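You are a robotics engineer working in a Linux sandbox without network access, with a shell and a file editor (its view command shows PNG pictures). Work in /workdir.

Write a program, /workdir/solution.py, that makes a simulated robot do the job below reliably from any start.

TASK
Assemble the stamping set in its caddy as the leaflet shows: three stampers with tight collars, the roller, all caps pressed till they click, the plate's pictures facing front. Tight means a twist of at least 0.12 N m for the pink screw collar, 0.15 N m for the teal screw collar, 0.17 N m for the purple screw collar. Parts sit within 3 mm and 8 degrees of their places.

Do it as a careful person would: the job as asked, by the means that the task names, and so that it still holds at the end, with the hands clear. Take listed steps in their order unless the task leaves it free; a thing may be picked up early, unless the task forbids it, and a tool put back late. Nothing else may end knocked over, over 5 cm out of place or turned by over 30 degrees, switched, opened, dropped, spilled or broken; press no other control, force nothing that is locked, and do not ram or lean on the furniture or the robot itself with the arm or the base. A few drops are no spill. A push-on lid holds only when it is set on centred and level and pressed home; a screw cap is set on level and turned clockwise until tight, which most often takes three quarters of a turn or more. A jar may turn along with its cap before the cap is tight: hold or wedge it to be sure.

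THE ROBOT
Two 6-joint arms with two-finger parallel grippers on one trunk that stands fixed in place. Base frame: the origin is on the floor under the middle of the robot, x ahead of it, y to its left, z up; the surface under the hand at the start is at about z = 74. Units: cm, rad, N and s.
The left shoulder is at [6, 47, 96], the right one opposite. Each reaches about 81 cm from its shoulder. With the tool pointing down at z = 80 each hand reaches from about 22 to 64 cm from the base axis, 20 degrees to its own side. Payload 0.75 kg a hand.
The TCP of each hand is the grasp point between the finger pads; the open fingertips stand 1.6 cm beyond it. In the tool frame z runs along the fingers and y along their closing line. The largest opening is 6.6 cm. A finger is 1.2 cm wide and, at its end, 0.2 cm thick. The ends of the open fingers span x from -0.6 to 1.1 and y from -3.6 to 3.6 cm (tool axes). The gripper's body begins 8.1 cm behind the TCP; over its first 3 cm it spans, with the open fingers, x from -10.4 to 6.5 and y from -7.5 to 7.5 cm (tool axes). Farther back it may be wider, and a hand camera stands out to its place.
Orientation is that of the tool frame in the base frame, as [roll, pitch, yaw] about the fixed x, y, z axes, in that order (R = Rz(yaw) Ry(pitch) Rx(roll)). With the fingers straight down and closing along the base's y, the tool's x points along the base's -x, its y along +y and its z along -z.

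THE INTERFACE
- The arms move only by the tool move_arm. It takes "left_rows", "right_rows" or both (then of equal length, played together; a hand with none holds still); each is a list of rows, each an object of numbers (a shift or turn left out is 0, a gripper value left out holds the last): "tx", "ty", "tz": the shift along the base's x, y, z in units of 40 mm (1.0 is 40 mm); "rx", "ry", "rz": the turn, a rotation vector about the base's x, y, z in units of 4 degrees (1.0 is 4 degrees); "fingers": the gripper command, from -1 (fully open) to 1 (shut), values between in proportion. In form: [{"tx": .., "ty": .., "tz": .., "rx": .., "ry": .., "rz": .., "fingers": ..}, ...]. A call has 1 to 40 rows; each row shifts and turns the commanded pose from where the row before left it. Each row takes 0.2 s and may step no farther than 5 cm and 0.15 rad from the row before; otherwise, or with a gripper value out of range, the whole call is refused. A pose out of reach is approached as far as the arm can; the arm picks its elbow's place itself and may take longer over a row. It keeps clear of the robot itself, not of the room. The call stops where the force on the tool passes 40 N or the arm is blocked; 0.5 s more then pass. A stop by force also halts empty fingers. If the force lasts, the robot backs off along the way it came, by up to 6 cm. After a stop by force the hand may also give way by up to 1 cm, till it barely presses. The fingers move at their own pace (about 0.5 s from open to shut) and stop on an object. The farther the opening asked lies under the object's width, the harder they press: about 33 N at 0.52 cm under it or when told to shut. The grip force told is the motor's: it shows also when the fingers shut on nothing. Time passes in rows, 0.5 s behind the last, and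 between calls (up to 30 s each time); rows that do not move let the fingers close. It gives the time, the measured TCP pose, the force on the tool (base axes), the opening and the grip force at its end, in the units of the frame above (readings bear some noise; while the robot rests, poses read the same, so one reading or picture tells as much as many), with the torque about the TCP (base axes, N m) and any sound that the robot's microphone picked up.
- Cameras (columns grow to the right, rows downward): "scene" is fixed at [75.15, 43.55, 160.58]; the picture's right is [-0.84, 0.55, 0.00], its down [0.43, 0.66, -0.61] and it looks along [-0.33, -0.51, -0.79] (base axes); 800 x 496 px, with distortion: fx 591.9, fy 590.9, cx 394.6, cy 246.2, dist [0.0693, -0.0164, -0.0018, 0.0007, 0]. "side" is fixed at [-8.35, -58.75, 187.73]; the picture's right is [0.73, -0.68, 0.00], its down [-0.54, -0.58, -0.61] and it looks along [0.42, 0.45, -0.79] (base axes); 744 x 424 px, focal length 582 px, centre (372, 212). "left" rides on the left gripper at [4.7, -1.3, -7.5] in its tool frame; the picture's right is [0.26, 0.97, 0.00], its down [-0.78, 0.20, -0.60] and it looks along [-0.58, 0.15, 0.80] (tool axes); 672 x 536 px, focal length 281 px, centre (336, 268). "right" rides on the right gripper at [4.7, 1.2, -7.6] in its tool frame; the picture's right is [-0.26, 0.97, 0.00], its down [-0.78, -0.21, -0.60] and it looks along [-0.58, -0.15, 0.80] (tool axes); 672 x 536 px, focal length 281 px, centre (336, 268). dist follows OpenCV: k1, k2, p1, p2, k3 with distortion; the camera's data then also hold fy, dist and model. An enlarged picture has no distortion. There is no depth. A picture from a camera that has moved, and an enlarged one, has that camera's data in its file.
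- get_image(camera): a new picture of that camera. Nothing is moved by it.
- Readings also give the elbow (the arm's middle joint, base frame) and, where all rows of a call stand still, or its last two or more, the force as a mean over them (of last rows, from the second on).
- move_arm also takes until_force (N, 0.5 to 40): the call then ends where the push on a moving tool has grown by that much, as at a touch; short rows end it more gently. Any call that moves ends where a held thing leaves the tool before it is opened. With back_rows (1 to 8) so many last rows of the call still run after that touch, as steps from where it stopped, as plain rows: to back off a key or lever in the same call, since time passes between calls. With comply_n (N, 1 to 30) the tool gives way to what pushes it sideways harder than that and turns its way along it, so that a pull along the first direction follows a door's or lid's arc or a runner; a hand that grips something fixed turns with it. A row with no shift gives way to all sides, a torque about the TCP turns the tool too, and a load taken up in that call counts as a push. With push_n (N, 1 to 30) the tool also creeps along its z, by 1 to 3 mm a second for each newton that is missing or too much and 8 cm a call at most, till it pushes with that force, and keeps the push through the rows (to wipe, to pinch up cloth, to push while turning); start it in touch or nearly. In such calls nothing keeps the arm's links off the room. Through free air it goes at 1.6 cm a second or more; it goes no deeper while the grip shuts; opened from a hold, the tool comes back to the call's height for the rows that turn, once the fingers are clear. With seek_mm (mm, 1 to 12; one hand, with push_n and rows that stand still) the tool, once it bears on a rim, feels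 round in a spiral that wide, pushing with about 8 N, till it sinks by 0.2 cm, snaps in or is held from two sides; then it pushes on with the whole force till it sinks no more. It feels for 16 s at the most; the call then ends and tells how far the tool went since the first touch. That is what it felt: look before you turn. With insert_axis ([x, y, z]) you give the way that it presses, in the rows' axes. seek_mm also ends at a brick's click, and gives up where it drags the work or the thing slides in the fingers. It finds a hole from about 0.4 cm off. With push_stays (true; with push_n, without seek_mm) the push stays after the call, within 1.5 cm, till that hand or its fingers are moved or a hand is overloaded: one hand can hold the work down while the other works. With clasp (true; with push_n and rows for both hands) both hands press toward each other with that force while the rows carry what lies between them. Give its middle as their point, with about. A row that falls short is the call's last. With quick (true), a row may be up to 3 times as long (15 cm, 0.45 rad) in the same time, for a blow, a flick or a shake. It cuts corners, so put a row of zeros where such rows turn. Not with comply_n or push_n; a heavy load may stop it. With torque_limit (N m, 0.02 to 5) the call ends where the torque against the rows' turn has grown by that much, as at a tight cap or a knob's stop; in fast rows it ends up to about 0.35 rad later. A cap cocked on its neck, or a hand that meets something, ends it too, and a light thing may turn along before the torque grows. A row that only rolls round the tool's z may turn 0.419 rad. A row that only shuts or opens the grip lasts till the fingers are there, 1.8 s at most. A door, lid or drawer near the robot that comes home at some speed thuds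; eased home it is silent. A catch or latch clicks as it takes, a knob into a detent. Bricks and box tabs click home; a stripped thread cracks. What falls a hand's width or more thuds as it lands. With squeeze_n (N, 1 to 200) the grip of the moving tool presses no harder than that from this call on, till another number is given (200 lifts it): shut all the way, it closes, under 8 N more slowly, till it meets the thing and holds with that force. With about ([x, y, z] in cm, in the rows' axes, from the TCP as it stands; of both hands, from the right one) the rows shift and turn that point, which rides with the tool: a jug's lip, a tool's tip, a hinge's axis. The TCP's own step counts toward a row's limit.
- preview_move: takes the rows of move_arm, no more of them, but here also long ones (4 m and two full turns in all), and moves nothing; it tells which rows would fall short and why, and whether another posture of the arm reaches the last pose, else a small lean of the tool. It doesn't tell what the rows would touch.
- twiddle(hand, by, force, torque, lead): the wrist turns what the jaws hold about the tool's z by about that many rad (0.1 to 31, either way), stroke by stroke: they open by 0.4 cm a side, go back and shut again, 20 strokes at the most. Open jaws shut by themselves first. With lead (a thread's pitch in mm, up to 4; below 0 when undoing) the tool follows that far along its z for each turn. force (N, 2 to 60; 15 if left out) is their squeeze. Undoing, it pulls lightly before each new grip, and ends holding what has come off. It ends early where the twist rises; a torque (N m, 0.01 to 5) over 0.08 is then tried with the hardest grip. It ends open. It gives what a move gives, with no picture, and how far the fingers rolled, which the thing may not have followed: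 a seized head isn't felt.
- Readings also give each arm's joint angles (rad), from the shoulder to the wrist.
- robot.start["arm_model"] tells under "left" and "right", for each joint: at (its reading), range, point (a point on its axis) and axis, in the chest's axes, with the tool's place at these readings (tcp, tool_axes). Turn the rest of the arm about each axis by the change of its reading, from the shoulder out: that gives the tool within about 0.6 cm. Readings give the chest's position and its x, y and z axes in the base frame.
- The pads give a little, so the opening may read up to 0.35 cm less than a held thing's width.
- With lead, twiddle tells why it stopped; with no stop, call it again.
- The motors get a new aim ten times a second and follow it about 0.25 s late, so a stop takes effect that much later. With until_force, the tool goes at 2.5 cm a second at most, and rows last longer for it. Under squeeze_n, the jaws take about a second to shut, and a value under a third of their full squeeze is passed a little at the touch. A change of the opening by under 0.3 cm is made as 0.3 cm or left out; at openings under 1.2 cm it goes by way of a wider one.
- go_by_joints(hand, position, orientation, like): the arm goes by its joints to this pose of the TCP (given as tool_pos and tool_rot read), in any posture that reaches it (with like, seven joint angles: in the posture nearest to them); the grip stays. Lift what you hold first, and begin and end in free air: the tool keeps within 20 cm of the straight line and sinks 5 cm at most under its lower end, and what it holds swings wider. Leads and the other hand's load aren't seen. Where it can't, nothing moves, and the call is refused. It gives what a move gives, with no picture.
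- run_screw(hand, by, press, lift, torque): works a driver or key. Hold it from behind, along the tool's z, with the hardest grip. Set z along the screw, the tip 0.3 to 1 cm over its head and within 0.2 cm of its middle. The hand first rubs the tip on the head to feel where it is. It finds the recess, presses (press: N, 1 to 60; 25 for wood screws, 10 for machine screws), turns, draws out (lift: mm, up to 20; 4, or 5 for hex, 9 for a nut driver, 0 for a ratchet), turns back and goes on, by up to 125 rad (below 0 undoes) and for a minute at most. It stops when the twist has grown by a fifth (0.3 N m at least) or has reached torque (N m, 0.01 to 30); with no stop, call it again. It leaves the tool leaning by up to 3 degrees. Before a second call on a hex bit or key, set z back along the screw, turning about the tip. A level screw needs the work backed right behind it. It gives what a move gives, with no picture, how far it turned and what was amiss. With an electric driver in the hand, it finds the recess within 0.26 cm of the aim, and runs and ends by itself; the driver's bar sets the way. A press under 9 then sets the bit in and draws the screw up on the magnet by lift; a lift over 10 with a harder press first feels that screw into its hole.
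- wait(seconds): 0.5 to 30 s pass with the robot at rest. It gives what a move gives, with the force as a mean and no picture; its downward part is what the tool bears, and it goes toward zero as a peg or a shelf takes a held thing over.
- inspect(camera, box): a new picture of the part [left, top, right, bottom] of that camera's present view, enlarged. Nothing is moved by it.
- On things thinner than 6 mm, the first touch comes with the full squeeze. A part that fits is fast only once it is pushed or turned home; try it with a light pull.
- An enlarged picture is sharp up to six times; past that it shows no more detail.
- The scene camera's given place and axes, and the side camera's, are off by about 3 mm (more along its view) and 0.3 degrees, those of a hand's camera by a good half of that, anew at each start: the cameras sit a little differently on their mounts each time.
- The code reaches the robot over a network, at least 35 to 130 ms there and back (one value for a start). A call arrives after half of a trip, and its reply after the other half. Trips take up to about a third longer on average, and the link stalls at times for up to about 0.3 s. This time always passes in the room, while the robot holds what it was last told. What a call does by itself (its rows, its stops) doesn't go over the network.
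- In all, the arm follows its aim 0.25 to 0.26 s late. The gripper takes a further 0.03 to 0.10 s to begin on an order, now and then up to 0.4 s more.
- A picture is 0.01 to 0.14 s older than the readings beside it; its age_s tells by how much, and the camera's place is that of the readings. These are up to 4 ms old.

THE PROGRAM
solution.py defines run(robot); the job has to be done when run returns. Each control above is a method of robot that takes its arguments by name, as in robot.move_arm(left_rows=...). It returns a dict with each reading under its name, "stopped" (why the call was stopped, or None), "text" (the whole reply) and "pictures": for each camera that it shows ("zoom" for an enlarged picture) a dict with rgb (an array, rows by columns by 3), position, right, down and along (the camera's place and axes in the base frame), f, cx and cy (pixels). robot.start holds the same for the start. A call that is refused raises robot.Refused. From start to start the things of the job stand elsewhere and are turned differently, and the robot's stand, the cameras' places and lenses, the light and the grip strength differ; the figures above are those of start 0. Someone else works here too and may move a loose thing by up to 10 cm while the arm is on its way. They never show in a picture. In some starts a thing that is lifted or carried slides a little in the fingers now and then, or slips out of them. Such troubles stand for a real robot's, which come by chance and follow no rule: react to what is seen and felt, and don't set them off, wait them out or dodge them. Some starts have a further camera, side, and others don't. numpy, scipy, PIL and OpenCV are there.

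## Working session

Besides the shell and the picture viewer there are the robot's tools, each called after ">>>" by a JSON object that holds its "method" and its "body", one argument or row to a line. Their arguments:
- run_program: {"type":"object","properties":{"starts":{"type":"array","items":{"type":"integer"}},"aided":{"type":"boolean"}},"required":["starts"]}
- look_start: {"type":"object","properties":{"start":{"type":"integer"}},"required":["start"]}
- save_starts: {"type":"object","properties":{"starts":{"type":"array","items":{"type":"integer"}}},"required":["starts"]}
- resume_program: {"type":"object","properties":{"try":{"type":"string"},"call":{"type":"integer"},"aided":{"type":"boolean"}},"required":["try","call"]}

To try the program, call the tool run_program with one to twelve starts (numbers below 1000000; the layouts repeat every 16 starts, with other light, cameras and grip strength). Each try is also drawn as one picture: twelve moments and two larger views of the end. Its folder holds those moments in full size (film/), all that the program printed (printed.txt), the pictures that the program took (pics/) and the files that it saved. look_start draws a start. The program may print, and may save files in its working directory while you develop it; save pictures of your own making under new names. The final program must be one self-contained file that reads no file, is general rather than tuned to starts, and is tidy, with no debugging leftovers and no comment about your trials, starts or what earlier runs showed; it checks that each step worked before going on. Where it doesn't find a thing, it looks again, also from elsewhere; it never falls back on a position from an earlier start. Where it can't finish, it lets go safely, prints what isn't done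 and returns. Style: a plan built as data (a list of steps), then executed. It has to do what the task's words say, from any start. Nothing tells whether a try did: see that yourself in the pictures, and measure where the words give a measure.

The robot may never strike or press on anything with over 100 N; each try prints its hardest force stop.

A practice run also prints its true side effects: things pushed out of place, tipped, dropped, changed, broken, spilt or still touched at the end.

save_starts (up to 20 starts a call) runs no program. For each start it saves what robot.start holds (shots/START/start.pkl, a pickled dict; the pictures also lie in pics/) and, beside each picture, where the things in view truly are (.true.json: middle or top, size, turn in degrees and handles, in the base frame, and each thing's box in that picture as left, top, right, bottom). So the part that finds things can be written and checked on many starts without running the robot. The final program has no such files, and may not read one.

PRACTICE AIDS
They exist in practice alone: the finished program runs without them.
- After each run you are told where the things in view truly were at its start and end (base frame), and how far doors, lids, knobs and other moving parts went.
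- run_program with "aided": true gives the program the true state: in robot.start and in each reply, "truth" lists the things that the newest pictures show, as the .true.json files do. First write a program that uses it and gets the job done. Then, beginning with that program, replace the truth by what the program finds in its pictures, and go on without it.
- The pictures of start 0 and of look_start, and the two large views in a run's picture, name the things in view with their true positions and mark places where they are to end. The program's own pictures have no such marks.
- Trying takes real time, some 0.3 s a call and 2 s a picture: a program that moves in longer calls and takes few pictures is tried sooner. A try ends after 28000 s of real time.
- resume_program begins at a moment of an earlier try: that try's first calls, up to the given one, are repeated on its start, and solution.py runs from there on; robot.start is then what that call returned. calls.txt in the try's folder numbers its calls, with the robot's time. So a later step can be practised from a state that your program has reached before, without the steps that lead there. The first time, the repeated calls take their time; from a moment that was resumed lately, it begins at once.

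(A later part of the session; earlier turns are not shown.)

```bash
cd /workdir; cat build.py; cat dev/rec*.py | head -220; cat dev/lg.py; ls dev
```

```text
import glob,sys
parts=[open(f).read() for f in sorted(glob.glob('/workdir/src/[0-9]*.py'))]
body=''.join(parts).rstrip()+'\n'
open('/workdir/dev/lib.py','w').write(body)
if len(sys.argv)>1:
    extra='' if sys.argv[1]=='final' else '\n\nCFG=dict(%s)\n'%(sys.argv[2] if len(sys.argv)>2 else '')+open(f'/workdir/dev/{sys.argv[1]}.py').read()
    open('/workdir/solution.py','w').write(body+extra)
import pickle, time, json, traceback, os
np.set_printoptions(precision=2, suppress=True, linewidth=220)
NAMES={'pink stamper barrel':'pink barrel','teal stamper barrel':'teal barrel','purple stamper barrel':'purple barrel','small jelly head':'pink jelly','medium jelly head':'teal jelly','large jelly head':'purple jelly','pink screw collar':'pink collar','teal screw collar':'teal collar','purple screw collar':'purple collar','pink dust cap':'pink cap','teal dust cap':'teal cap','purple dust cap':'purple cap','roller handle':'handle','refill roll':'roll','yellow end cap':'end cap','winter picture plate':'plate'}
class D:
    busy=None; dirty=set(); n=0; tr={}; looks=[]; log=None; A=None; off=np.zeros(3); cfg={}; troubles=[]; notes=[]
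def say(*a): print(*a,file=D.log,flush=True)
def wrapm(cls,name,before=None,after=None):
    raw=cls.__dict__[name]; static=isinstance(raw,staticmethod); f=getattr(cls,name)
    def g(*a,**k):
        if before: before(*a,**k)
        r=f(*a,**k)
        if after: after(r,*a,**k)
        return r
    setattr(cls,name,staticmethod(g) if static else g)
def terr(part,pose=None):
    t=D.tr.get(part.name); pose=part.pose if pose is None else pose
    if not t or pose is None: return ''
    e=part.shape.middle_at(pose)-D.off-t['centre']; s=' err %s tilt %.0f/%d'%(e,np.degrees(np.arccos(np.clip(pose[2,2],-1,1))),t['tilt'])
    if part.shape.kind=='barrel' and t['tilt']<30: s+=' dyaw %.0f'%wrap(np.degrees(heading(pose[:3,0]))-t['yaw']-30,60)
    return s
def on_call(r,link,control,**k):
    D.n+=1
    if 'truth' in r:
        for t in r['truth']:
            n=NAMES.get(t['name'],t['name']); o=D.tr.get(n); D.tr[n]=t
            if o and n!=D.busy and n not in D.dirty and (norm(np.subtract(t['centre'],o['centre']))>.45 or abs(t['tilt']-o['tilt'])>10): say('   #%d MOVED'%D.n,n,o['centre'],o['tilt'],'->',t['centre'],t['tilt'])
            if n!=D.busy: D.dirty.discard(n)
    h=[l for l in r.get('text','').split('\n') if l.startswith('heard') or 'short' in l]
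    if r.get('stopped') or h: say('   #%d'%D.n,control,'STOP' if r.get('stopped') else '',(r.get('stopped') or '')[:70],[(r[s+'_contact_force'],np.round(r[s+'_joint angles'],2)) for s in('left','right') if s+' hand' in (r.get('stopped') or '')] or '',' / '.join(h)[:150])
wrapm(Link,'call',after=on_call)
def snapshot(A): return {n:(None if p.pose is None else p.pose.copy(),p.placed,p.score) for n,p in A.scene.parts.items()}
def on_look(v,A,h):
    D.looks.append(dict(n=D.n,hand=h.name,pose=v.pose,tool=h.pose,opening=h.opening,parts=snapshot(A),truth=dict(D.tr),caddy=A.scene.caddy,leaflet=A.scene.leaflet,held=h.part and h.part.name,off=D.off,q=h.q,gain=A.gains.get(h.name),hold=h.hold if h.part else None))
    e=twist_to(h.model.predict(h.q)[0],v.pose)
    if not h.model.sightings or not np.allclose(h.model.sightings[-1][0],h.q): say('   #%d look %s: not registered'%(D.n,h.name))
    elif norm(e[:3])>.25: say('   #%d look %s fix'%(D.n,h.name),e[:3],np.degrees(e[3:]))
wrapm(Rig,'look',after=on_look)
wrapm(Scene,'slide_caddy',lambda S,p: say('   #%d caddy slid'%D.n,twist_to(S.caddy,p)))
def on_caddy(A,*a,**k):
    c=A.scene.board[:3,3]; D.off=c-np.r_[np.round((c[:2]-[53.5,-2])/5)*5+[53.5,-2],77.2]; D.t=time.time()
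def on_survey(r,A,*a,**k):
    say(' #%d survey %.0fs'%(D.n,time.time()-D.t),'caddy',A.scene.caddy[:3,3],'leaflet',None if A.scene.leaflet is None else A.scene.leaflet[:2,3])
    for n,p in A.scene.parts.items():
        t=D.tr.get(n)
        if p.placed: continue
        if p.pose is None: say('    LOST',n,t and t['centre'])
        elif p.score<.7 or p.pose[2,2]<.98 or (t and norm(p.middle-D.off-t['centre'])>.6): say('    %s %s s%.2f az %.0f'%(n,p.middle,p.score,np.degrees(heading(p.pose[:3,2]))),terr(p))
wrapm(Rig,'survey',on_caddy,on_survey)
wrapm(Rig,'locate',after=lambda r,A,h,p,*a,**k: say('  #%d locate s%.2f'%(D.n,p.score),p.middle,terr(p)))
wrapm(Rig,'measure_held',after=lambda r,A,h,v,**k: say('  #%d held s%.2f sup%.2f w%.2f'%(D.n,r.score,r.support,h.opening),'foot',h.hold[:3,3],'slide %.1f'%h.slide if h.slide>.3 else '',terr(h.part)))
import sys
def caller(k=3): return sys._getframe(k).f_code.co_name
def on_fit(r,F,v,p,pose,*a,**k):
    if caller() in('stray','tighten','measure_seated','judge','<genexpr>'): say('  #%d %s %s s%.2f sup%.2f moved'%(D.n,caller(),p.name,r.score,r.support),r.pose[:3,3]-pose[:3,3],terr(p,r.pose))
wrapm(Finder,'fit_standing',after=on_fit); wrapm(Finder,'fit_berthed',after=on_fit)
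def on_pick(A,p,*a): D.busy=p.name; D.dirty.add(p.name)
wrapm(Assembler,'pick',on_pick)
wrapm(Assembler,'drag',on_pick,lambda r,A,p,g,m,pose: say('  #%d dragged'%D.n,p.middle,'w%.2f'%g.hand.opening))
def on_down(r,h,T,rise):
    e=(apply(h.pose,PAD[None])-apply(T,PAD[None]))[0]
    if norm(e)>.25 or D.cfg.get('verbose'): say('  #%d down'%D.n,e,h.q,'F',h.reading('contact_force'))
wrapm(Assembler,'come_down',after=on_down)
wrapm(Assembler,'back_off',lambda A:setattr(D,'busy',None))
def resid(h):
    m,half=sticking(h.intent); return ((h.q-(h.aim+m-h.side*half))*1e3).round()
def after_restate(r,h):
    if D.cfg.get('verbose') or not r or abs(resid(h)-D.r0).max()>12: say('     restate',r,h.name,D.r0,'->',resid(h))
wrapm(Hand,'restate',lambda h:setattr(D,'r0',resid(h)),after_restate)
def tool_text(h,T): return '%s tilt %.0f az %.0f camz %.1f q %s'%(h.name,np.degrees(np.arccos(-T[2,2])),np.degrees(heading(T[:3,2])),T[2,0],h.solve(T))
wrapm(Route,'choose_grasp',lambda R:setattr(D,'t',time.time()),lambda g,R: say('  grasp',tool_text(g.hand,g.tool),'h%.1f'%g.grip.height,'skew %.0f'%np.degrees(g.grip.skew) if g.grip.skew else '','rise %.1f'%g.rise,len(R.places),'%.1fs'%(time.time()-D.t)))
wrapm(Route,'choose_place',after=lambda r,R,h,g,P: say('  place','NONE' if r[0] is None else ('seat' if r[0].is_seat else 'rest %s up %s v%.1f'%(r[1][:3,3],r[1][:3,2],r[0].value))+' '+tool_text(h,r[1]@inv(h.hold))))
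_land=Hand.land
def land(h,goal,point=PAD,*a,**k):
    n=D.n; _land(h,goal,point,*a,**k); e=(apply(h.pose,point[None])-apply(goal,point[None]))[0]
    if norm(e[:2])>.15 or D.cfg.get('verbose'): say('     land',(D.n-n)//2,e,'trim',(h.trim*1e3).round())
Hand.land=land
def on_insert(A,h,P,g):
    D.notes.clear(); D.g=g; t=D.tr.get(h.part.name)
    say('  #%d insert from'%D.n,(h.pose@h.hold)[:3,3]-g[:3,3],np.degrees(twist_to(g,h.pose@h.hold)[3:]).round(1),'true',t and np.array(t['centre'])+D.off-h.part.shape.middle_at(g))
def inserted(r,A,h,P,g):
    say('  #%d INS %s %s %.2f'%(D.n,h.part.name,'seat' if P.is_seat else 'rest',r),'F',h.reading('contact_force').round(0),'|',' | '.join(D.notes)); D.notes.clear()
wrapm(Assembler,'insert',on_insert,inserted)
wrapm(Assembler,'sweep_in',lambda A,h,P,g,s:on_insert(A,h,P,g),lambda r,A,h,P,g,s:inserted(r,A,h,P,g))
wrapm(Assembler,'lower',after=lambda r,h,g,height,tw=0,push=0: D.notes.append(('PUSH ' if push else '')+'%.0f'%(100*(r-height))+' d%.0f,%.0f'%tuple(100*((h.pose@h.hold)[:2,3]-g[:2,3]))+(' tw%.0f'%np.degrees(tw) if tw else '')))
wrapm(Assembler,'line_up',after=lambda r,*a: r is None and say('  #%d NOT LINED UP'%D.n))
wrapm(Assembler,'resistance',after=lambda r,h: D.notes.append('%.2f'%r))
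def on_stroke(r,A,h,c,*a): say('  #%d stroke %.0f w%.2f'%(D.n,np.degrees(A.turned[c]),h.opening),' '.join(D.notes),'TIGHT' if r else ''); D.notes.clear()
wrapm(Assembler,'stroke',lambda *a:D.notes.clear(),on_stroke)
wrapm(Assembler,'inspect',after=lambda v,A,s: say('  #%d inspect'%D.n,v.registered,v.eye))
wrapm(Assembler,'guide_home',after=lambda r,A,h,s: say('  #%d guided w%.2f pad'%(D.n,h.opening),apply(inv(A.seat_of(s))@h.pose,PAD[None])[0],'F',h.reading('contact_force')))
wrapm(Assembler,'push_down',after=lambda r,A,spot,*a,**k: say('  #%d pushed'%D.n,spot,r.name))
wrapm(Finder,'fit_wedged',after=lambda r,F,v,p,seat: say('  #%d wedged s%.2f'%(D.n,r.score),p.shape.middle_at(inv(seat)@r.pose)-3*Z,np.degrees(twist_to(seat,r.pose)[3:5]).round(),terr(p,r.pose)))
def save_state(A,i):
    hs=[({k:v for k,v in h.__dict__.items() if k not in('link','model','part')},h.model.__dict__) for h in A.hands]
    pickle.dump((D.n,hs,A.scene.caddy,A.scene.leaflet,snapshot(A),[PLAN.index(s) for s in A.done],{p.name:v for p,v in A.turned.items()},A.fixed_cameras,D.off,D.tr,[p.name for p in A.fast],{n:p.berths for n,p in A.scene.parts.items()},A.fixed_poses,A.scene.board,A.gains),open(f'state{i}_{D.n}.pkl','wb'))
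def load_state(robot,path):
    D.n,hs,cad,lf,snap,done,turned,cams,D.off,D.tr,*more=pickle.load(open(path,'rb'))
    A=Assembler.__new__(Assembler); A.link=Link(robot); A.hands=[]; A.fixed_cameras=cams
    for a,b in hs:
        h=Hand.__new__(Hand); h.__dict__.update(a); h.__dict__.setdefault('parking',shift([15,21.*h.left,104])@tool_frame(-h.left*rad(71),0.)); h.link=A.link; h.part=None; h.hold_score=0; h.bumped=False; h.model=ArmModel.__new__(ArmModel); h.model.__dict__.update(b); A.hands.append(h)
    A.scene=Scene(cad); A.scene.leaflet=lf; A.finder=Finder(A.scene)
    for n,(pose,pl,sc) in snap.items(): p=A.scene.parts[n]; p.pose,p.placed,p.score=pose,pl,sc
    A.tries=Counter(); A.caddy_touched=True; A.misfits=set()
    for n in CFG.get('tumbled',[]): A.scene.parts[n].tumbled=True
    A.fast={A.scene.parts[n] for n in (more[0] if more else [])}
    if more:
        for n,b in more[1].items(): A.scene.parts[n].berths=b
    A.fixed_poses={}; A.gains=more[4] if len(more)>4 else {}
    if len(more)>2: A.fixed_poses,A.scene.board=more[2:4]
    A.done={PLAN[i] for i in done}; A.turned={A.scene.parts[n]:v for n,v in turned.items()}; A.prepare=lambda:None
    return A
class Halt(Exception): pass
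def wrap_action(name):
    f=getattr(Assembler,name)
    def g(A,step):
        i=PLAN.index(step)
        if i<D.cfg.get('first',0) or i in D.cfg.get('skip',[]): return
        if step.stage>D.cfg.get('last',99): raise Halt()
        D.busy=step.part if name!='put' else None; save_state(A,i); say('STEP %d %s %s #%d t%.0f'%(i,name,step.part,D.n,A.link.reading['time']))
        try: f(A,step)
        except SETBACKS as t:
            if not isinstance(t,Trouble): say(traceback.format_exc())
            say(' TROUBLE #%d'%D.n,t); D.troubles.append('%d#%d %s'%(i,D.n,str(t)[:70]))
            if len(D.troubles)>=D.cfg.get('troubles',99): raise Halt()
            raise
        t=D.tr.get(step.part)
        if t: say('  => truth',t['centre'],'tilt',t['tilt'],'yaw',t['yaw'],'off seat',np.array(t['centre'])+D.off-A.seat_of(step)[:3,3]-A.scene.parts[step.part].shape.middle)
    setattr(Assembler,name,g)
for _n in('put','tighten','press','push_home'): wrap_action(_n)
def run(robot):
    D.log=open('log.txt','w'); D.cfg=CFG; t0=time.time()
    D.tr={NAMES.get(t['name'],t['name']):t for t in robot.start.get('truth',[])}
    A=load_state(robot,CFG['state']) if CFG.get('state') else Assembler(robot)
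    try: A.assemble()
    except Halt: pass
    except Exception: say(traceback.format_exc()); print(traceback.format_exc()[-600:])
    for h in A.hands:
        if not h.parked: print('not parked',h.name)
    pickle.dump(D.looks,open('looks.pkl','wb'))
    print('done',len(A.done),'of',len(PLAN),'calls',D.n,'real %.0f'%(time.time()-t0),D.troubles)
if CFG.get('joints'):
    wrapm(Hand,'send',after=lambda r,h,aims,*a,**k: say('      #%d %2d rows aim'%(D.n,len(aims)),(h.aim*1e3).round()[:3],'q-aim',((h.q-h.aim)*1e3).round(),'q-int',((h.q-h.intent)*1e3).round(),'read-q',((h.reading('joint angles')[[0,1,3,4,5,6]]-h.q)*1e3).round()[1:3],'side',h.side.round()[:3],'err',(h.pose-h.pose_at(h.intent))[:3,3]))
if CFG.get('peek'):
    def peek(h,tag):
        if D.busy=='plate':
            h.link.picture(h.name); t=D.tr['plate']; say('     #%d peek'%D.n,tag,t['centre'],t['tilt'],t['yaw'],'w%.2f'%h.opening,'pad',apply(h.pose,PAD[None])[0]-D.off)
    wrapm(Assembler,'lower',after=lambda r,h,*a,**k: peek(h,'lower'))
    wrapm(Hand,'set_fingers',after=lambda r,h,*a,**k: peek(h,'fingers'))
    wrapm(Hand,'glide',after=lambda r,h,*a,**k: peek(h,'glide'))
    wrapm(Hand,'relax',after=lambda r,h,*a,**k: peek(h,'relax'))
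import sys,re
# lg.py RUN START FROM TO : log lines between call numbers
run,st,a,b=sys.argv[1],sys.argv[2],int(sys.argv[3]),int(sys.argv[4])
n=0
for l in open(f'/workdir/runs/{run}_start{st}/log.txt'):
    m=re.search(r'#(\d+)',l)
    if m: n=int(m.group(1))
    if a<=n<=b and '<genexpr>' not in l and 'not registered' not in l: print(re.sub(r' +',' ',l.rstrip())[:190])
an1.py
an2.py
an3.py
an4.py
an5.py
an6.py
an7.py
an8.py
an9.py
base.py
c1.py
c2.py
cad.py
cal1.py
cal2.py
cal3.py
capstat.py
cp.py
dv.py
e1.py
eb.py
ed.py
ex.py
exp.py
exp_body.py
exp_tail.py
far.py
gm.py
hd.py
hj.py
hs.py
hue.py
ins.py
jd.py
je.py
jf.py
lg.py
lg1.py
lib.py
lv.py
m1.py
m10.py
m2.py
m3.py
m4.py
m5.py
m6.py
m7.py
m8.py
m9.py
mh.py
ox.py
pc.py
pf.py
pk.py
pl.py
pl2.py
pl3.py
pl4.py
pm.py
pn.py
po.py
pq.py
pr.py
prof.py
pv.py
pz.py
rec.py
rig.py
rl.py
rw.py
sg.py
shp.py
shp2.py
sk.py
slides.py
sn.py
st.py
sv.py
sv2.py
sve.py
t1.py
t2.py
t3.py
t4.py
t5.py
t6.py
t7.py
t8.py
tmp_v.py
tz.py
u1.py
u2.py
u3.py
u4.py
u5.py
u6.py
ud.py
unused.py
util.py
v1.py
v2.py
w1.py
w2.py
w3.py
w4.py
w5.py
wd.py
wh.py
ws.py
x1.py
x2.py
```

```bash
cd /workdir; cat src/50_hand.py
```

```text
# ---------------------------------------------------------------- a hand

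FULL_OPENING, FULL_SQUEEZE = 6.6, 200
PAD = np.array([0.45, 0.0, 0.9])
FINGERTIP, FINGER_END = np.array([0.85, 0.0, 1.5]), np.array([0.45, 0.0, 1.5])
# Sections of a finger in the tool frame: z, x from and to, inner and outer face beyond half the opening.
FINGER = np.array([(1.5, -0.15, 1.05, 0.0, 0.25), (-5.5, -2.2, 3.1, 0.5, 2.7), (-8.1, -2.2, 3.1, 0.5, 2.7)])
# The rail, the two camera blocks and the wrist: opposite corners in the tool frame.
GRIPPER_BOXES = np.array([[(-2.2, -7.5, -11), (3.1, 7.5, -8)], [(4.2, -2.4, -10.2), (6.5, 2.4, -7.9)],
                          [(-11.4, -2.5, -15), (-6, 2.5, -10.5)], [(-3.7, -3, -23), (2.5, 3, -11)]])
JOINT_STIFFNESS = np.array([150.0, 330.0, 220.0, 40.0, 85.0, 12.0])
ROW_KEYS, ROW_UNITS = ('tx', 'ty', 'tz', 'rx', 'ry', 'rz'), np.r_[[4.0] * 3, [rad(4.0)] * 3]


def finger_corners(opening, side):
    return np.array([(x, side * (opening / 2 + y), z) for z, *sizes in FINGER for x in sizes[:2] for y in sizes[2:]])


def finger_points(opening):
    """Points all over both fingers, in the tool frame."""
    points = []
    for z in (1.5, 0.7, -0.3, -1.5, -3.0, -5.5, -8.1):
        _, back, front, inner, outer = (np.interp(-z, -FINGER[:, 0], column) for column in FINGER.T)
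        points += [(x, side * (opening / 2 + y), z)
                   for x in np.linspace(back, front, 3) for y in (inner, outer) for side in (-1, 1)]
    return np.array(points)


def box_points(low, high):
    """Points on the faces of a box."""
    grid = np.array(list(itertools.product(*(np.linspace(a, b, int((b - a) / 3.1) + 2) for a, b in zip(low, high)))))
    return grid[(np.isclose(grid, low) | np.isclose(grid, high)).any(1)]


GRIPPER_BODY = np.concatenate([box_points(*box) for box in GRIPPER_BOXES])


def gripper_points(opening):
    return np.r_[finger_points(opening), GRIPPER_BODY]


def sticking(q):
    """Middle and half width of the band, from a joint's aim, in which friction lets it come to rest."""
    weight = gravity_torque(q)
    middle = np.array([0, 3.5, 8, 0, -1, 1]) + np.array([0, 1.84, 0, 13, 10, 0]) * weight
    half = np.array([3, 4.5, 7.5, 3, 4, 3]) + np.array([0, 1.06, 0, 0, 0, 0]) * np.abs(weight)
    return middle / 1000, half / 1000


class Link:
    """The robot, its latest readings and the sounds heard so far."""

    def __init__(self, robot):
        self.robot, self.reading, self.sounds = robot, robot.start, []

    def call(self, control, **arguments):
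        try:
            reply = getattr(self.robot, control)(**arguments)
        except self.robot.Refused as refusal:
            raise Trouble(f'{control} was refused: {refusal}') from refusal
        if 'left_tool_pos' in reply:
            self.reading = reply
        self.sounds += [line for line in reply.get('text', '').splitlines() if line.startswith('heard')]
        return reply

    def picture(self, camera, box=None):
        if box is None:
            return self.call('get_image', camera=camera)['pictures'][camera]
        return self.call('inspect', camera=camera, box=[int(round(v)) for v in box])['pictures']['zoom']


class Hand:
    """Moves one arm. Poses are true ones: the arm model stands between them and the readings.

    The intent is where the joints are meant to be. The aim, which the robot is told, lies beyond it
    by their sag, by their friction (side says which way each last ran) and by the trim that landing finds.
    """

    def __init__(self, link, name):
        self.link, self.name, self.left = link, name, 1 if name == 'left' else -1
        start = link.reading
        shoulder = np.add(start['arm_model'][name]['point'][1], start['chest position'])
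        picture = start['pictures'][name] if name in start['pictures'] else link.picture(name)
        self.model = ArmModel(shoulder, inv(self.read_pose) @ upright_pose(camera_of(picture)))
        self.intent = self.aim = self.q
        self.side, self.trim, self.fix = np.zeros(6), np.zeros(6), np.eye(4)
        self.part, self.hold, self.first_hold = None, None, None
        self.hold_score, self.hold_in_doubt, self.bumped = 0.0, False, False
        self.parking, self.parked = None, False

    def reading(self, key):
        return np.array(self.link.reading[f'{self.name}_{key}'], float)

    @property
    def read_pose(self):
        return make_pose(self.reading('tool_pos'), Rotation.from_euler('xyz', self.reading('tool_rot')).as_matrix())

    @property
    def q(self):
        return self.model.joints_as_read(self.read_pose)

    @property
    def pose(self):
        return self.pose_at(self.q)

    @property
    def opening(self):
        return float(self.reading('width'))

    @property
    def slide(self):
        """How far the held part has slid between the pads since it was taken up."""
        return norm(apply(inv(self.hold), PAD[None]) - apply(inv(self.first_hold), PAD[None]))

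    def pose_at(self, q):
        return self.fix @ self.model.tool(q)

    def solve(self, pose):
        return self.model.solve(inv(self.fix) @ pose)

    def hulls(self, q):
        """Corners of convex bodies that enclose the gripper and the arm at these joint angles."""
        elbow, wrist, _ = chain(q)
        joints = self.model.shoulder + np.array([np.zeros(3), elbow, wrist])
        links = [np.r_[a + 5.5 * BOX_CORNERS, b + 5.5 * BOX_CORNERS] for a, b in zip(joints, joints[1:])]
        boxes = [box.mean(0) + BOX_CORNERS * (box[1] - box[0] + 2) / 2 for box in GRIPPER_BOXES]
        fingers = [finger_corners(self.opening, side) for side in (-1, 1)]
        return links + [apply(self.pose_at(q), body) for body in boxes + fingers]

    def send(self, aims, opening=None, **options):
        """Sends one row for each aim; after a stop the arm is left where it is."""
        for first in range(0, len(aims), 40):
            batch = chain(np.array([self.aim, *aims[first:first + 40]]))[2]
            rows = [dict(zip(ROW_KEYS, map(float, step))) for step in twist_to(batch[:-1], batch[1:]) / ROW_UNITS]
            if opening is not None:
                rows[0]['fingers'] = float(np.clip(1 - 2 * opening / FULL_OPENING, -1, 1))
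            stopped = self.link.call('move_arm', **{self.name + '_rows': rows}, **options)['stopped']
            self.aim = aims[first:first + 40][-1]
            if stopped:
                self.anchor()
                raise Stopped(stopped)

    def restate(self):
        """Tells the robot the aim anew, since rows tell only steps and their errors add up."""
        pose = self.model.as_read(self.aim)
        try:
            self.link.call('go_by_joints', hand=self.name, position=pose[:3, 3].tolist(),
                           orientation=Rotation.from_matrix(pose[:3, :3]).as_euler('xyz').tolist(),
                           like=self.reading('joint angles').tolist())
        except Trouble:
            return False
        return True

    def anchor(self):
        """Holds the arm where it is."""
        self.intent, self.side = self.q, np.zeros(6)
        self.aim = self.intent - sticking(self.intent)[0]
        if not self.restate():
            self.aim = self.q

    def aims_along(self, path, push):
        """Aims that take the joints along a path while the tool pushes down with this force."""
        corners = np.array([self.intent, *path])
        fine = np.concatenate([np.linspace(a, b, int(np.abs(b - a).max() / 0.01) + 3)[1:]
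                               for a, b in zip(corners, corners[1:])])
        sides = []
        for step in np.diff(fine, axis=0, prepend=corners[:1]):
            self.side = np.clip(self.side + step / 0.003, -1, 1)
            sides.append(self.side)
        self.intent = fine[-1]
        middle, half = sticking(fine)
        aims = fine - middle + np.array(sides) * half - self.trim
        return aims - np.array([jacobian(q)[2] for q in fine]) * push / 100 / JOINT_STIFFNESS if push else aims

    def rows_along(self, path, speed, spin=0.13, push=0.0):
        """The aims of rows that follow a path by at most speed cm and spin rad each."""
        aims = np.r_[self.aim[None], self.aims_along(path, push)]
        steps = twist_to(chain(aims[:-1])[2], chain(aims[1:])[2])
        effort = np.max([norm(steps[:, :3], axis=1) / speed, norm(steps[:, 3:], axis=1) / spin,
                         np.abs(np.diff(aims, axis=0)).max(1) / 0.2], 0)
        run = np.r_[0, np.cumsum(effort + 1e-9)]
        places = np.linspace(0, run[-1], int(np.ceil(run[-1])) + 1)[1:]
        return list(np.array([np.interp(places, run, angles) for angles in aims.T]).T)

    def follow(self, path, speed=3.0, spin=0.13, push=0.0):
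        aims = self.rows_along(path, speed, spin, push)
        self.parked = False
        self.send(aims + aims[-1:])

    def joints_for(self, pose):
        """Joint angles for a pose, or poses; at a joint's limit the pads keep their place and the tool turns instead."""
        def miss(angles):
            return twist_to(self.pose_at(angles) @ shift(PAD), pose @ shift(PAD)) * [1, 1, 1, 4, 4, 4]

        if pose.ndim > 2:
            return np.array([self.joints_for(each) for each in pose])
        exact = self.solve(pose)
        q = np.clip(exact, *JOINT_STOPS)
        return q if (q == exact).all() else least_squares(miss, q, bounds=JOINT_STOPS, ftol=1e-4, max_nfev=30).x

    def glide(self, goal, speed=1.2, push=0.0):
        """Goes straight to a pose."""
        start = self.pose_at(self.intent)
        twist = twist_to(start, goal)
        count = int(max(norm(twist[:3]) / 0.7, norm(twist[3:]) / 0.08)) + 1
        self.follow(self.joints_for(nudge(start, np.linspace(0, 1, count + 1)[1:, None] * twist)), speed, 0.1, push)

    def rise(self, height):
        self.glide(shift(height * Z) @ self.pose_at(self.intent))

    def set_fingers(self, opening, squeeze=FULL_SQUEEZE):
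        self.send([self.aim] * 2, opening, squeeze_n=squeeze)

    def relax(self):
        """Stops pushing and pulling."""
        self.intent, self.side = self.q, np.zeros(6)
        self.follow([self.intent], 0.8)

    def land(self, goal, point=PAD, tolerance=0.06, tries=4, onward=(0, 0, -1.2, 0, 0, 0)):
        """Comes to a pose in free air till this point of the tool is there.

        The joints stick, so each try backs off and comes in with every joint running as it will for the onward twist.
        """
        target = self.joints_for(goal)
        way = np.linalg.solve(jacobian(target), onward)
        way *= min(1.0, 0.1 / np.abs(way).max())
        run_up = way + np.where(way < -1e-3, -1, 1) * np.maximum(0.012 - np.abs(way), 0)
        for attempt in range(tries):
            self.follow([target - run_up], 1.5, 0.1)
            self.follow([target - way / 2, target], 0.45, 0.03)
            error = (apply(self.pose, point[None]) - apply(goal, point[None]))[0]
            if norm(error[:2]) < tolerance and abs(error[2]) < 2.5 * tolerance:
                break
            if attempt < tries - 1:
                self.trim = np.clip(self.trim + (self.q - target) * (0.7 if attempt else 1.0), -0.03, 0.03)
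```

```bash
cd /workdir; python build.py rec "troubles=4,last=2"; cat runs/054_start2006/printed.txt | head -5
```

```text
put the pink barrel: stopped in row 8 (left hand): the force on the tool passed its limit at 40 N (the readings are from after the stop); the commanded pose is now the measured one
put the pink barrel: stopped in row 6 (left hand): the held thing left the tool; the commanded pose is now the measured one
put the pink barrel: the pink barrel does not go in
put the pink barrel: the pink barrel could not be brought to its place
put the pink barrel: the pink barrel does not go in
```

>>> {"method": "run_program", "body": {
  "starts": [2006,2011,2007,2008],
  "aided": true
}}

```text
start 2006: the program ran to its end; ended at 858 s after 614 calls; force stops 0; side effects: none; picture: runs/055_start2006/film.png
truly, at the start (base frame, cm): pink stamper barrel middle [65.0, 12.3, 76.6], turned 11.0 degrees; small jelly head middle [40.4, 18.3, 76.0], turned 147.0 degrees; teal stamper barrel middle [68.5, 22.0, 75.6], turned 79.0 degrees; medium jelly head middle [42.4, 29.2, 76.0], turned -47.0 degrees; purple stamper barrel middle [51.7, 25.2, 77.4], turned -99.0 degrees; large jelly head middle [49.9, 18.3, 76.0], turned -124.0 degrees; roller handle middle [70.5, -31.9, 75.9], turned -110.0 degrees; refill roll middle [51.7, -29.2, 77.2], turned -90.0 degrees; winter picture plate middle [37.4, -11.5, 77.8], turned -90.0 degrees; pink screw collar middle [59.0, -21.0, 75.6], turned -90.0 degrees; pink dust cap middle [37.3, -29.5, 75.8], turned -90.0 degrees; teal screw collar middle [44.5, -29.5, 75.6], turned -90.0 degrees; teal dust cap middle [37.3, 1.0, 75.8], turned -90.0 degrees; purple screw collar middle [45.1, -19.3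, 75.6], turned 13.0 degrees; purple dust cap middle [37.3, 8.8, 75.8], turned -160.0 degrees; yellow end cap middle [51.7, -21.2, 75.4], turned -90.0 degrees
truly, at the end (base frame, cm): pink stamper barrel middle [51.7, 8.3, 78.2], turned -28.0 degrees; small jelly head middle [51.6, 8.3, 81.2], turned -50.0 degrees; teal stamper barrel middle [51.7, 1.9, 78.2], turned 90.0 degrees; medium jelly head middle [51.7, 1.9, 81.2], turned -162.0 degrees; purple stamper barrel middle [51.6, -5.3, 78.2], turned 150.0 degrees; large jelly head middle [51.6, -5.2, 81.2], turned 178.0 degrees; roller handle middle [70.5, -31.9, 75.9], turned -110.0 degrees; refill roll middle [51.7, -29.2, 77.2], turned -90.0 degrees; winter picture plate middle [37.4, -11.5, 77.8], turned -90.0 degrees; pink screw collar middle [59.0, -21.0, 75.6], turned -90.0 degrees; pink dust cap middle [37.3, -29.5, 75.8], turned -90.0 degrees; teal screw collar middle [44.5, -29.5, 75.6], turned -90.0 degrees; teal dust cap middle [37.3, 1.0, 75.8], turned -90.0 degrees; purple screw collar middle [45.1, -19.3, 75.6], turned 13.0 degrees; purple dust cap middle [37.3, 8.8, 75.8], turned -160.0 degrees; yellow end cap middle [51.7, -21.2, 75.4], turned -90.0 degrees
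put the pink barrel: the pink barrel does not go in
not parked left
done 6 of 24 calls 614 real 508 ['2#393 the pink barrel does not go in']

start 2011: the program ran to its end; ended at 605 s after 407 calls; force stops 0; side effects: none; picture: runs/055_start2011/film.png
truly, at the start (base frame, cm): pink stamper barrel middle [67.7, 21.6, 75.2], turned 94.0 degrees; small jelly head middle [41.4, 15.2, 76.0], turned -146.0 degrees; teal stamper barrel middle [68.3, 15.7, 75.6], turned -89.0 degrees; medium jelly head middle [38.6, 26.6, 76.0], turned 89.0 degrees; purple stamper barrel middle [46.9, 26.7, 77.4], turned 105.0 degrees; large jelly head middle [51.9, 18.9, 76.0], turned -11.0 degrees; roller handle middle [36.4, -19.6, 80.6], turned -10.0 degrees; refill roll middle [51.7, -29.2, 77.2], turned -90.0 degrees; winter picture plate middle [37.4, -11.5, 77.8], turned -90.0 degrees; pink screw collar middle [59.0, -21.0, 75.6], turned -90.0 degrees; pink dust cap middle [37.3, -29.5, 75.8], turned -90.0 degrees; teal screw collar middle [44.5, -29.5, 75.6], turned -90.0 degrees; teal dust cap middle [37.3, 1.0, 75.8], turned -90.0 degrees; purple screw collar middle [46.1, -21.1, 75.6], turned -3.0 degrees; purple dust cap middle [37.7, 10.0, 75.8], turned -90.0 degrees; yellow end cap middle [51.7, -21.2, 75.4], turned -90.0 degrees
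truly, at the end (base frame, cm): pink stamper barrel middle [51.6, 8.3, 78.2], turned 90.0 degrees; small jelly head middle [51.6, 8.3, 81.2], turned -110.0 degrees; teal stamper barrel middle [51.6, 1.9, 78.2], turned -90.0 degrees; medium jelly head middle [51.7, 1.9, 81.2], turned -28.0 degrees; purple stamper barrel middle [51.6, -5.3, 78.2], turned 150.0 degrees; large jelly head middle [51.5, -5.3, 81.2], turned -58.0 degrees; roller handle middle [36.4, -19.6, 80.6], turned -10.0 degrees; refill roll middle [51.7, -29.2, 77.2], turned -90.0 degrees; winter picture plate middle [37.4, -11.5, 77.8], turned -90.0 degrees; pink screw collar middle [59.0, -21.0, 75.6], turned -90.0 degrees; pink dust cap middle [37.3, -29.5, 75.8], turned -90.0 degrees; teal screw collar middle [44.5, -29.5, 75.6], turned -90.0 degrees; teal dust cap middle [37.3, 1.0, 75.8], turned -90.0 degrees; purple screw collar middle [46.1, -21.1, 75.6], turned -3.0 degrees; purple dust cap middle [37.7, 10.0, 75.8], turned -90.0 degrees; yellow end cap middle [51.7, -21.2, 75.4], turned -90.0 degrees
not parked left
done 6 of 24 calls 407 real 368 []

start 2007: the program ran to its end; ended at 1003 s after 718 calls; force stops 0; side effects: none; picture: runs/055_start2007/film.png
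truly, at the start (base frame, cm): pink stamper barrel middle [51.6, 8.8, 77.4], turned -75.0 degrees; small jelly head middle [34.7, 19.0, 76.0], turned 67.0 degrees; teal stamper barrel middle [58.0, -15.6, 77.4], turned 19.0 degrees; medium jelly head middle [41.1, 11.1, 76.0], turned -145.0 degrees; purple stamper barrel middle [44.4, 19.3, 77.4], turned -10.0 degrees; large jelly head middle [29.7, 6.2, 76.0], turned -3.0 degrees; roller handle middle [62.0, -41.5, 79.8], turned -87.0 degrees; refill roll middle [45.4, -39.2, 77.2], turned 111.0 degrees; winter picture plate middle [32.4, -21.5, 77.8], turned -90.0 degrees; pink screw collar middle [54.0, -31.0, 75.6], turned -90.0 degrees; pink dust cap middle [32.3, -39.5, 75.8], turned -90.0 degrees; teal screw collar middle [39.5, -39.5, 75.6], turned -90.0 degrees; teal dust cap middle [34.0, -8.3, 75.8], turned -157.0 degrees; purple screw collar middle [37.8, -29.3, 75.6], turned 103.0 degrees; purple dust cap middle [32.7, 0.0, 75.8], turned -90.0 degrees; yellow end cap middle [46.7, -31.2, 75.4], turned -90.0 degrees
truly, at the end (base frame, cm): pink stamper barrel middle [46.6, -1.7, 78.2], turned -150.0 degrees; small jelly head middle [46.6, -1.7, 81.2], turned -30.0 degrees; teal stamper barrel middle [46.6, -8.1, 78.2], turned 30.0 degrees; medium jelly head middle [46.7, -8.1, 81.2], turned 146.0 degrees; purple stamper barrel middle [46.6, -15.3, 78.2], turned -29.0 degrees; large jelly head middle [46.6, -15.2, 81.2], turned -165.0 degrees; roller handle middle [62.0, -41.5, 79.8], turned -87.0 degrees; refill roll middle [45.4, -39.2, 77.2], turned 111.0 degrees; winter picture plate middle [32.4, -21.5, 77.8], turned -90.0 degrees; pink screw collar middle [54.0, -31.0, 75.6], turned -90.0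 degrees; pink dust cap middle [32.3, -39.5, 75.8], turned -90.0 degrees; teal screw collar middle [39.5, -39.5, 75.6], turned -90.0 degrees; teal dust cap middle [34.0, -8.3, 75.8], turned -157.0 degrees; purple screw collar middle [37.8, -29.3, 75.6], turned 103.0 degrees; purple dust cap middle [32.7, 0.0, 75.8], turned -90.0 degrees; yellow end cap middle [46.7, -31.2, 75.4], turned -90.0 degrees
put the purple barrel: the purple barrel has slid in the fingers
put the teal barrel: the fingers are 2.8 cm apart and do not hold the part
put the purple barrel: the purple barrel is not where it was
not parked left
done 6 of 24 calls 718 real 575 ['0#133 the purple barrel has slid in the fingers', '1#173 the fingers are 2.8 cm apart and do not hold the part', '0#411 the purple barrel is not where it was']

start 2008: the program ran to its end; ended at 660 s after 427 calls; force stops 0; side effects: none; picture: runs/055_start2008/film.png
truly, at the start (base frame, cm): pink stamper barrel middle [57.5, -9.6, 77.4], turned 97.0 degrees; small jelly head middle [30.1, -0.2, 76.0], turned -18.0 degrees; teal stamper barrel middle [58.3, 12.5, 77.4], turned -132.0 degrees; medium jelly head middle [39.1, 2.9, 76.0], turned -167.0 degrees; purple stamper barrel middle [46.7, 20.2, 77.4], turned -99.0 degrees; large jelly head middle [34.3, 20.0, 76.0], turned -14.0 degrees; roller handle middle [56.4, -31.4, 80.6], turned 166.0 degrees; refill roll middle [46.7, -34.2, 77.2], turned -90.0 degrees; winter picture plate middle [32.4, -16.5, 77.8], turned -90.0 degrees; pink screw collar middle [54.0, -26.0, 75.6], turned -90.0 degrees; pink dust cap middle [31.5, -32.9, 75.8], turned 134.0 degrees; teal screw collar middle [39.5, -34.5, 75.6], turned -90.0 degrees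; teal dust cap middle [30.7, -6.4, 75.8], turned 0.0 degrees; purple screw collar middle [39.2, -27.6, 75.6], turned -15.0 degrees; purple dust cap middle [32.7, 5.0, 75.8], turned -90.0 degrees; yellow end cap middle [46.7, -26.2, 75.4], turned -90.0 degrees
truly, at the end (base frame, cm): pink stamper barrel middle [46.6, 3.3, 78.2], turned 150.0 degrees; small jelly head middle [46.6, 3.3, 81.2], turned -81.0 degrees; teal stamper barrel middle [46.7, -3.1, 78.2], turned -90.0 degrees; medium jelly head middle [46.7, -3.1, 81.2], turned 174.0 degrees; purple stamper barrel middle [46.6, -10.3, 78.2], turned -30.0 degrees; large jelly head middle [46.7, -10.3, 81.2], turned -85.0 degrees; roller handle middle [56.4, -31.4, 80.6], turned 166.0 degrees; refill roll middle [46.7, -34.2, 77.2], turned -90.0 degrees; winter picture plate middle [32.4, -16.5, 77.8], turned -90.0 degrees; pink screw collar middle [54.0, -26.0, 75.6], turned -90.0 degrees; pink dust cap middle [31.5, -32.9, 75.8], turned 134.0 degrees; teal screw collar middle [39.5, -34.5, 75.6], turned -90.0 degrees; teal dust cap middle [30.7, -6.4, 75.8], turned 0.0 degrees; purple screw collar middle [39.2, -27.6, 75.6], turned -15.0 degrees; purple dust cap middle [32.7, 5.0, 75.8], turned -90.0 degrees; yellow end cap middle [46.7, -26.2, 75.4], turned -90.0 degrees
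not parked right
done 6 of 24 calls 427 real 387 []
```

```bash
cd /workdir/dev; python lg.py 055 2006 150 470
```

```text
 #155 held s0.59 sup0.44 w3.23 foot [ 4.05 0.03 -1.69] err [ 0.13 -0.15 -0.05] tilt 87/87
 #157 held s0.67 sup0.54 w3.23 foot [ 4.04 0.04 -1.67] err [ 0.12 -0.15 -0.08] tilt 87/87
 place rest [36.82 21.34 76.29] up [0.5 0.86 0.05] v10.9 left tilt 40 az 60 camz -0.6 q [-0.87 0.67 1.79 0.75 1.14 -2.39]
 #162 held s0.78 sup0.69 w3.23 foot [ 4. 0.12 -1.76] err [ 0.02 -0.03 0.56] tilt 87/89
 land 1 [ 0.16 -0.02 0.14] trim [ 1. -0. 1. -2. -1. 2.]
 #165 held s0.79 sup0.70 w3.23 foot [ 4.01 0.09 -1.81] err [-0.04 -0.01 0.57] tilt 87/88
 #165 insert from [ 0.17 -0.07 0.62] [-0. -0.7 0.5] true [ 0.19 -0.05 0.07]
 #166 INS teal barrel rest 0.50 F [-8. 6. 14.] | 60 d23,-16
 grasp left tilt 49 az -121 camz 0.8 q [-0.17 0.75 1.73 -0.86 1.26 -0.59] h4.4 rise 3.3 66 0.2s
 #175 locate s0.87 [38.14 23.14 77.06] err [-0.27 -0.3 0.66] tilt 88/88
 grasp left tilt 51 az -120 camz 0.8 q [-0.17 0.76 1.74 -0.89 1.26 -0.59] h4.4 rise 3.3 66 0.2s
 #181 locate s0.87 [38.19 23.13 77.13] err [-0.21 -0.32 0.73] tilt 88/88
 #187 held s0.88 sup0.83 w3.23 foot [3.17 0.08 4.43] err [-0.16 -0.3 0.71] tilt 88/87
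 #189 held s0.84 sup0.73 w3.23 foot [3.16 0.09 4.46] err [-0.17 -0.31 0.65] tilt 87/87
 place seat left tilt 37 az -1 camz -0.6 q [-0.91 0.98 0.98 0.67 0.91 -1.25]
 #194 held s0.68 sup0.58 w3.23 foot [3.19 0.12 4.48] err [-0.01 -0.16 0.24] tilt 1/1 dyaw 1
 #203 held s0.70 sup0.62 w3.23 foot [3.2 0.1 4.47] err [-0.01 -0.21 0.2 ] tilt 0/1 dyaw 1
 #210 held s0.71 sup0.61 w3.23 foot [3.2 0.11 4.47] err [ 0. -0.19 0.27] tilt 0/1 dyaw 1
 #210 insert from [0.01 0.01 2.07] [-0.2 -0. 0.4] true [0.01 0.21 1.8 ]
 #213 INS teal barrel seat 0.21 F [-10. 12. 5.] | 10 d-1,-11 | 6 d1,-2 | 31 d3,-1
 #218 measure_seated teal barrel s0.65 sup0.69 moved [ 0.12 -0.15 0.1 ] err [ 0.18 -0.15 0.1 ] tilt 2/0 dyaw 3
 => truth [51.6, 1.9, 78.2] tilt 0 yaw 89.0 off seat [ 0.01 0.01 -0. ]
STEP 2 put pink barrel #218 t315
 grasp left tilt 36 az -34 camz -0.6 q [-0.5 1.07 0.84 -0.11 0.65 0.24] h4.4 rise 2.3 1 0.1s
 #224 locate s0.90 [65.14 11.78 76.66] err [-0.06 -0.16 0.06] tilt 2/0 dyaw 2
 grasp left tilt 36 az -32 camz -0.6 q [-0.51 1.06 0.85 -0.06 0.65 0.14] h4.4 rise 2.3 1 0.1s
 #228 locate s0.90 [65.17 11.78 76.62] err [-0.04 -0.16 0.02] tilt 2/0 dyaw 2
 #236 held s0.84 sup0.76 w2.48 foot [3.32 0. 4.41] err [ 0.03 -0.27 0.05] tilt 3/0 dyaw 1
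 #238 held s0.90 sup0.89 w2.48 foot [ 3.35 -0.02 4.38] err [ 0.09 -0.25 0.06] tilt 2/1 dyaw 2
 place seat left tilt 39 az -73 camz -0.6 q [-0.55 0.78 1.38 -0.83 0.66 1.41]
 #243 held s0.90 sup0.89 w2.48 foot [ 3.39 -0.02 4.35] err [-0.11 -0.37 0.24] tilt 1/2 dyaw 1
 #252 held s0.94 sup0.99 w2.48 foot [ 3.39 -0.02 4.34] err [-0.13 -0.37 0.26] tilt 0/3 dyaw 1
 #252 insert from [ 0.02 -0.06 2.06] [ 0.2 -0.3 0. ] true [0.13 0.31 1.8 ]
 #253 INS pink barrel seat 1.58 F [-7. 3. 8.] | 53 d10,-24
 #256 held s0.93 sup0.94 w2.48 foot [ 3.45 -0.01 4.29] err [-0.11 -0.34 0.22] tilt 0/2 dyaw 1
 place seat left tilt 40 az -74 camz -0.6 q [-0.54 0.78 1.38 -0.88 0.67 1.46]
 #261 caddy slid [-0.25 -0.23 0.06 -0. -0. 0. ]
 #261 held s0.94 sup0.97 w2.48 foot [ 3.46 -0.01 4.28] err [-0.2 -0.3 0.23] tilt 0/2 dyaw 1
 #270 held s0.96 sup1.00 w2.48 foot [ 3.46 -0.01 4.27] err [-0.21 -0.25 0.29] tilt 0/2 dyaw 1
 #275 held s0.95 sup0.98 w2.48 foot [ 3.47 -0.01 4.27] err [-0.2 -0.27 0.22] tilt 0/3 dyaw 0
 #275 insert from [-0.03 0.03 2.02] [-0.1 -0.1 0.3] true [0.18 0.32 1.8 ]
 #276 INS pink barrel seat 1.62 F [-6. 4. 8.] | 57 d4,-12
 #279 held s0.95 sup1.00 w2.48 foot [3.62 0. 4.14] err [-0.13 -0.34 0.22] tilt 1/1 dyaw 0
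 place seat left tilt 42 az -74 camz -0.7 q [-0.53 0.78 1.4 -0.97 0.66 1.54]
 #284 held s0.94 sup0.99 w2.48 foot [ 3.63 -0. 4.12] err [-0.13 -0.3 0.2 ] tilt 1/2 dyaw 0
 #293 held s0.94 sup0.99 w2.48 foot [ 3.64 -0. 4.11] err [-0.22 -0.21 0.26] tilt 1/2 dyaw 0
 #293 insert from [-0.05 0.05 1.96] [ 0.5 0. -0.1] true [0.18 0.23 1.7 ]
 #294 INS pink barrel seat 1.48 F [-8. 5. 10.] | 43 d-3,-14
 #297 held s0.93 sup0.97 w2.48 foot [3.69 0. 4.06] err [-0.22 -0.24 0.19] tilt 1/1 dyaw -0
 place seat left tilt 43 az -74 camz -0.7 q [-0.53 0.78 1.41 -1. 0.65 1.57]
 #302 held s0.92 sup0.94 w2.48 foot [ 3.69 -0. 4.06] err [-0.2 -0.27 0.23] tilt 0/2 dyaw 1
 #305 held s0.90 sup0.90 w2.48 foot [ 3.69 -0. 4.05] err [-0.24 -0.24 0.28] tilt 0/2 dyaw 0
 #314 held s0.88 sup0.88 w2.48 foot [ 3.69 -0. 4.04] err [-0.2 -0.18 0.3 ] tilt 0/2 dyaw 0
 #314 insert from [0.01 0.08 2.2 ] [ 0.2 -0.2 0.3] true [0.21 0.25 1.9 ]
 #315 INS pink barrel seat 1.64 F [-8. 5. 9.] | 59 d7,-8
 #318 held s0.90 sup0.90 w2.48 foot [ 3.78 -0. 3.95] err [-0.22 -0.3 0.27] tilt 1/1 dyaw 1
 place seat left tilt 44 az -74 camz -0.7 q [-0.52 0.79 1.42 -1.06 0.65 1.64]
 #323 held s0.93 sup0.97 w2.48 foot [ 3.8 -0.01 3.93] err [-0.22 -0.22 0.26] tilt 0/1 dyaw 0
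 #332 held s0.93 sup0.98 w2.48 foot [ 3.82 -0.02 3.91] err [-0.21 -0.23 0.29] tilt 0/1 dyaw 1
 #332 insert from [-0.05 0.06 1.99] [0.4 0. 0.1] true [0.16 0.26 1.7 ]
 #333 INS pink barrel seat 1.41 F [-2. 2. 7.] | 36 d-3,-13
 #336 held s0.93 sup0.96 w2.48 foot [ 3.8 -0.01 3.93] err [-0.26 -0.19 0.22] tilt 1/1 dyaw 0
 place seat left tilt 44 az -74 camz -0.7 q [-0.52 0.79 1.42 -1.07 0.65 1.64]
 #341 held s0.92 sup0.96 w2.48 foot [ 3.8 -0.01 3.93] err [-0.16 -0.26 0.21] tilt 0/1 dyaw -0
 #344 held s0.92 sup0.96 w2.48 foot [ 3.8 -0.02 3.94] err [-0.21 -0.24 0.28] tilt 0/1 dyaw 0
 #344 insert from [0.01 0.07 2.08] [0.1 0.1 0. ] true [0.23 0.31 1.8 ]
 #345 INS pink barrel seat 1.64 F [-6. 4. 10.] | 59 d10,-6
 #348 held s0.90 sup0.91 w2.48 foot [ 3.88 -0.01 3.85] err [-0.18 -0.21 0.28] tilt 1/1 dyaw -0
 place seat left tilt 46 az -74 camz -0.7 q [-0.52 0.78 1.44 -1.12 0.64 1.69]
 #353 held s0.94 sup0.98 w2.48 foot [ 3.89 -0.01 3.84] err [-0.19 -0.25 0.28] tilt 0/1 dyaw 0
 #362 held s0.93 sup0.98 w2.48 foot [ 3.9 -0.01 3.82] err [-0.21 -0.21 0.25] tilt 0/1 dyaw 0
 #367 held s0.92 sup0.97 w2.48 foot [ 3.91 -0.01 3.81] err [-0.24 -0.23 0.24] tilt 0/1 dyaw 1
 #367 insert from [-0.03 0.04 2.04] [0.2 0.1 0.5] true [0.22 0.26 1.8 ]
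 #368 INS pink barrel seat 1.47 F [-9. 5. 8.] | 42 d-13,-2
 #371 held s0.92 sup0.96 w2.48 foot [3.93 0.01 3.79] err [-0.19 -0.27 0.28] tilt 1/0 dyaw -0
 place seat left tilt 46 az -74 camz -0.7 q [-0.51 0.79 1.44 -1.16 0.65 1.74]
 #376 held s0.92 sup0.95 w2.48 foot [ 3.94 -0.01 3.77] err [-0.2 -0.26 0.27] tilt 1/0 dyaw 0
 #379 held s0.84 sup0.85 w2.48 foot [ 3.95 -0.02 3.74] err [-0.21 -0.29 0.38] tilt 0/1 dyaw 0
 #379 insert from [0.01 0.03 2.08] [0.2 0.2 0.3] true [0.23 0.31 1.7 ]
 #380 INS pink barrel seat 1.77 F [-4. 3. 10.] | 72 d26,-5
 #383 held s0.85 sup0.90 w2.48 foot [ 4. -0. 3.67] err [-0.33 -0.25 0.21] tilt 1/1 dyaw 0
 place rest [65.08 11.84 74.02] up [ 0.03 -0.02 1. ] v100.0 left tilt 46 az -9 camz -0.7 q [-0.61 1.05 0.95 0.71 0.56 -0.92]
 #389 held s0.84 sup0.87 w2.48 foot [3.99 0.02 3.72] err [-0.06 -0.18 0.17] tilt 2/2 dyaw 1
 #392 held s0.82 sup0.75 w2.48 foot [3.98 0.02 3.74] err [-0.01 -0.18 0.1 ] tilt 2/2 dyaw 1
 #392 insert from [0.04 0.06 0.48] [-0.4 -0.2 -0.3] true [0.04 0.26 0.38]
 #393 INS pink barrel rest 0.18 F [-10. 7. 5.] | 28 d23,13
 TROUBLE #393 the pink barrel does not go in
 #401 caddy slid [ 0.27 0.23 0. -0. -0. -0. ]
 #414 survey 1s caddy [53.73 -2.36 77.2 ] leaflet [71.43 -3.83]
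 handle [ 70.73 -32.28 75.93] s0.90 az -9 err [ 0.02 -0.03 0.03] tilt 80/80
STEP 0 put purple barrel #414 t566
 grasp left tilt 37 az 51 camz -0.6 q [-0.67 0.79 1.39 0.75 1.14 -1.91] h4.4 rise 2.3 1 0.3s
 #420 locate s0.96 [51.77 24.81 77.64] err [-0.13 -0.04 0.24] tilt 0/0 dyaw -0
 grasp left tilt 37 az 51 camz -0.6 q [-0.67 0.77 1.41 0.75 1.14 -1.91] h4.4 rise 2.3 1 0.2s
 #426 locate s0.96 [51.75 24.75 77.69] err [-0.16 -0.09 0.29] tilt 1/0 dyaw -0
 #434 held s0.86 sup0.83 w4.05 foot [3.08 0.04 4.27] err [-0.18 -0.1 0.35] tilt 0/0 dyaw -0
 #436 held s0.83 sup0.76 w4.05 foot [3.08 0.05 4.27] err [-0.15 -0.09 0.37] tilt 0/0 dyaw 0
 place seat left tilt 37 az -61 camz -0.6 q [-0.79 1.08 0.77 -0.26 0.74 0.47]
 #441 held s0.79 sup0.72 w4.05 foot [3.11 0.06 4.24] err [ 0.1 -0.12 0.16] tilt 0/1 dyaw 0
 #450 held s0.74 sup0.59 w4.05 foot [3.11 0.07 4.25] err [ 0.03 -0.2 0.32] tilt 0/1 dyaw -0
 #459 held s0.74 sup0.61 w4.05 foot [3.11 0.06 4.25] err [ 0.03 -0.26 0.29] tilt 0/1 dyaw 0
 #459 insert from [-0.01 -0.06 2.09] [-0.1 0.2 -0.1] true [-0.03 0.21 1.8 ]
 #462 INS purple barrel seat 0.26 F [-14. 14. 6.] | 32 d4,-13 | 37 d2,-12 | 36 d3,-7
 #467 measure_seated purple barrel s0.72 sup0.73 moved [ 0.05 -0.19 0.12] err [ 0.14 -0.23 0.12] tilt 1/0 dyaw -2
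 => truth [51.6, -5.3, 78.2] tilt 0 yaw 150.0 off seat [-0.03 0.01 -0. ]
STEP 2 put pink barrel #467 t652
 grasp left tilt 35 az -24 camz -0.6 q [-0.54 1.08 0.8 0.1 0.7 -0.12] h4.4 rise 2.3 1 0.1s
```

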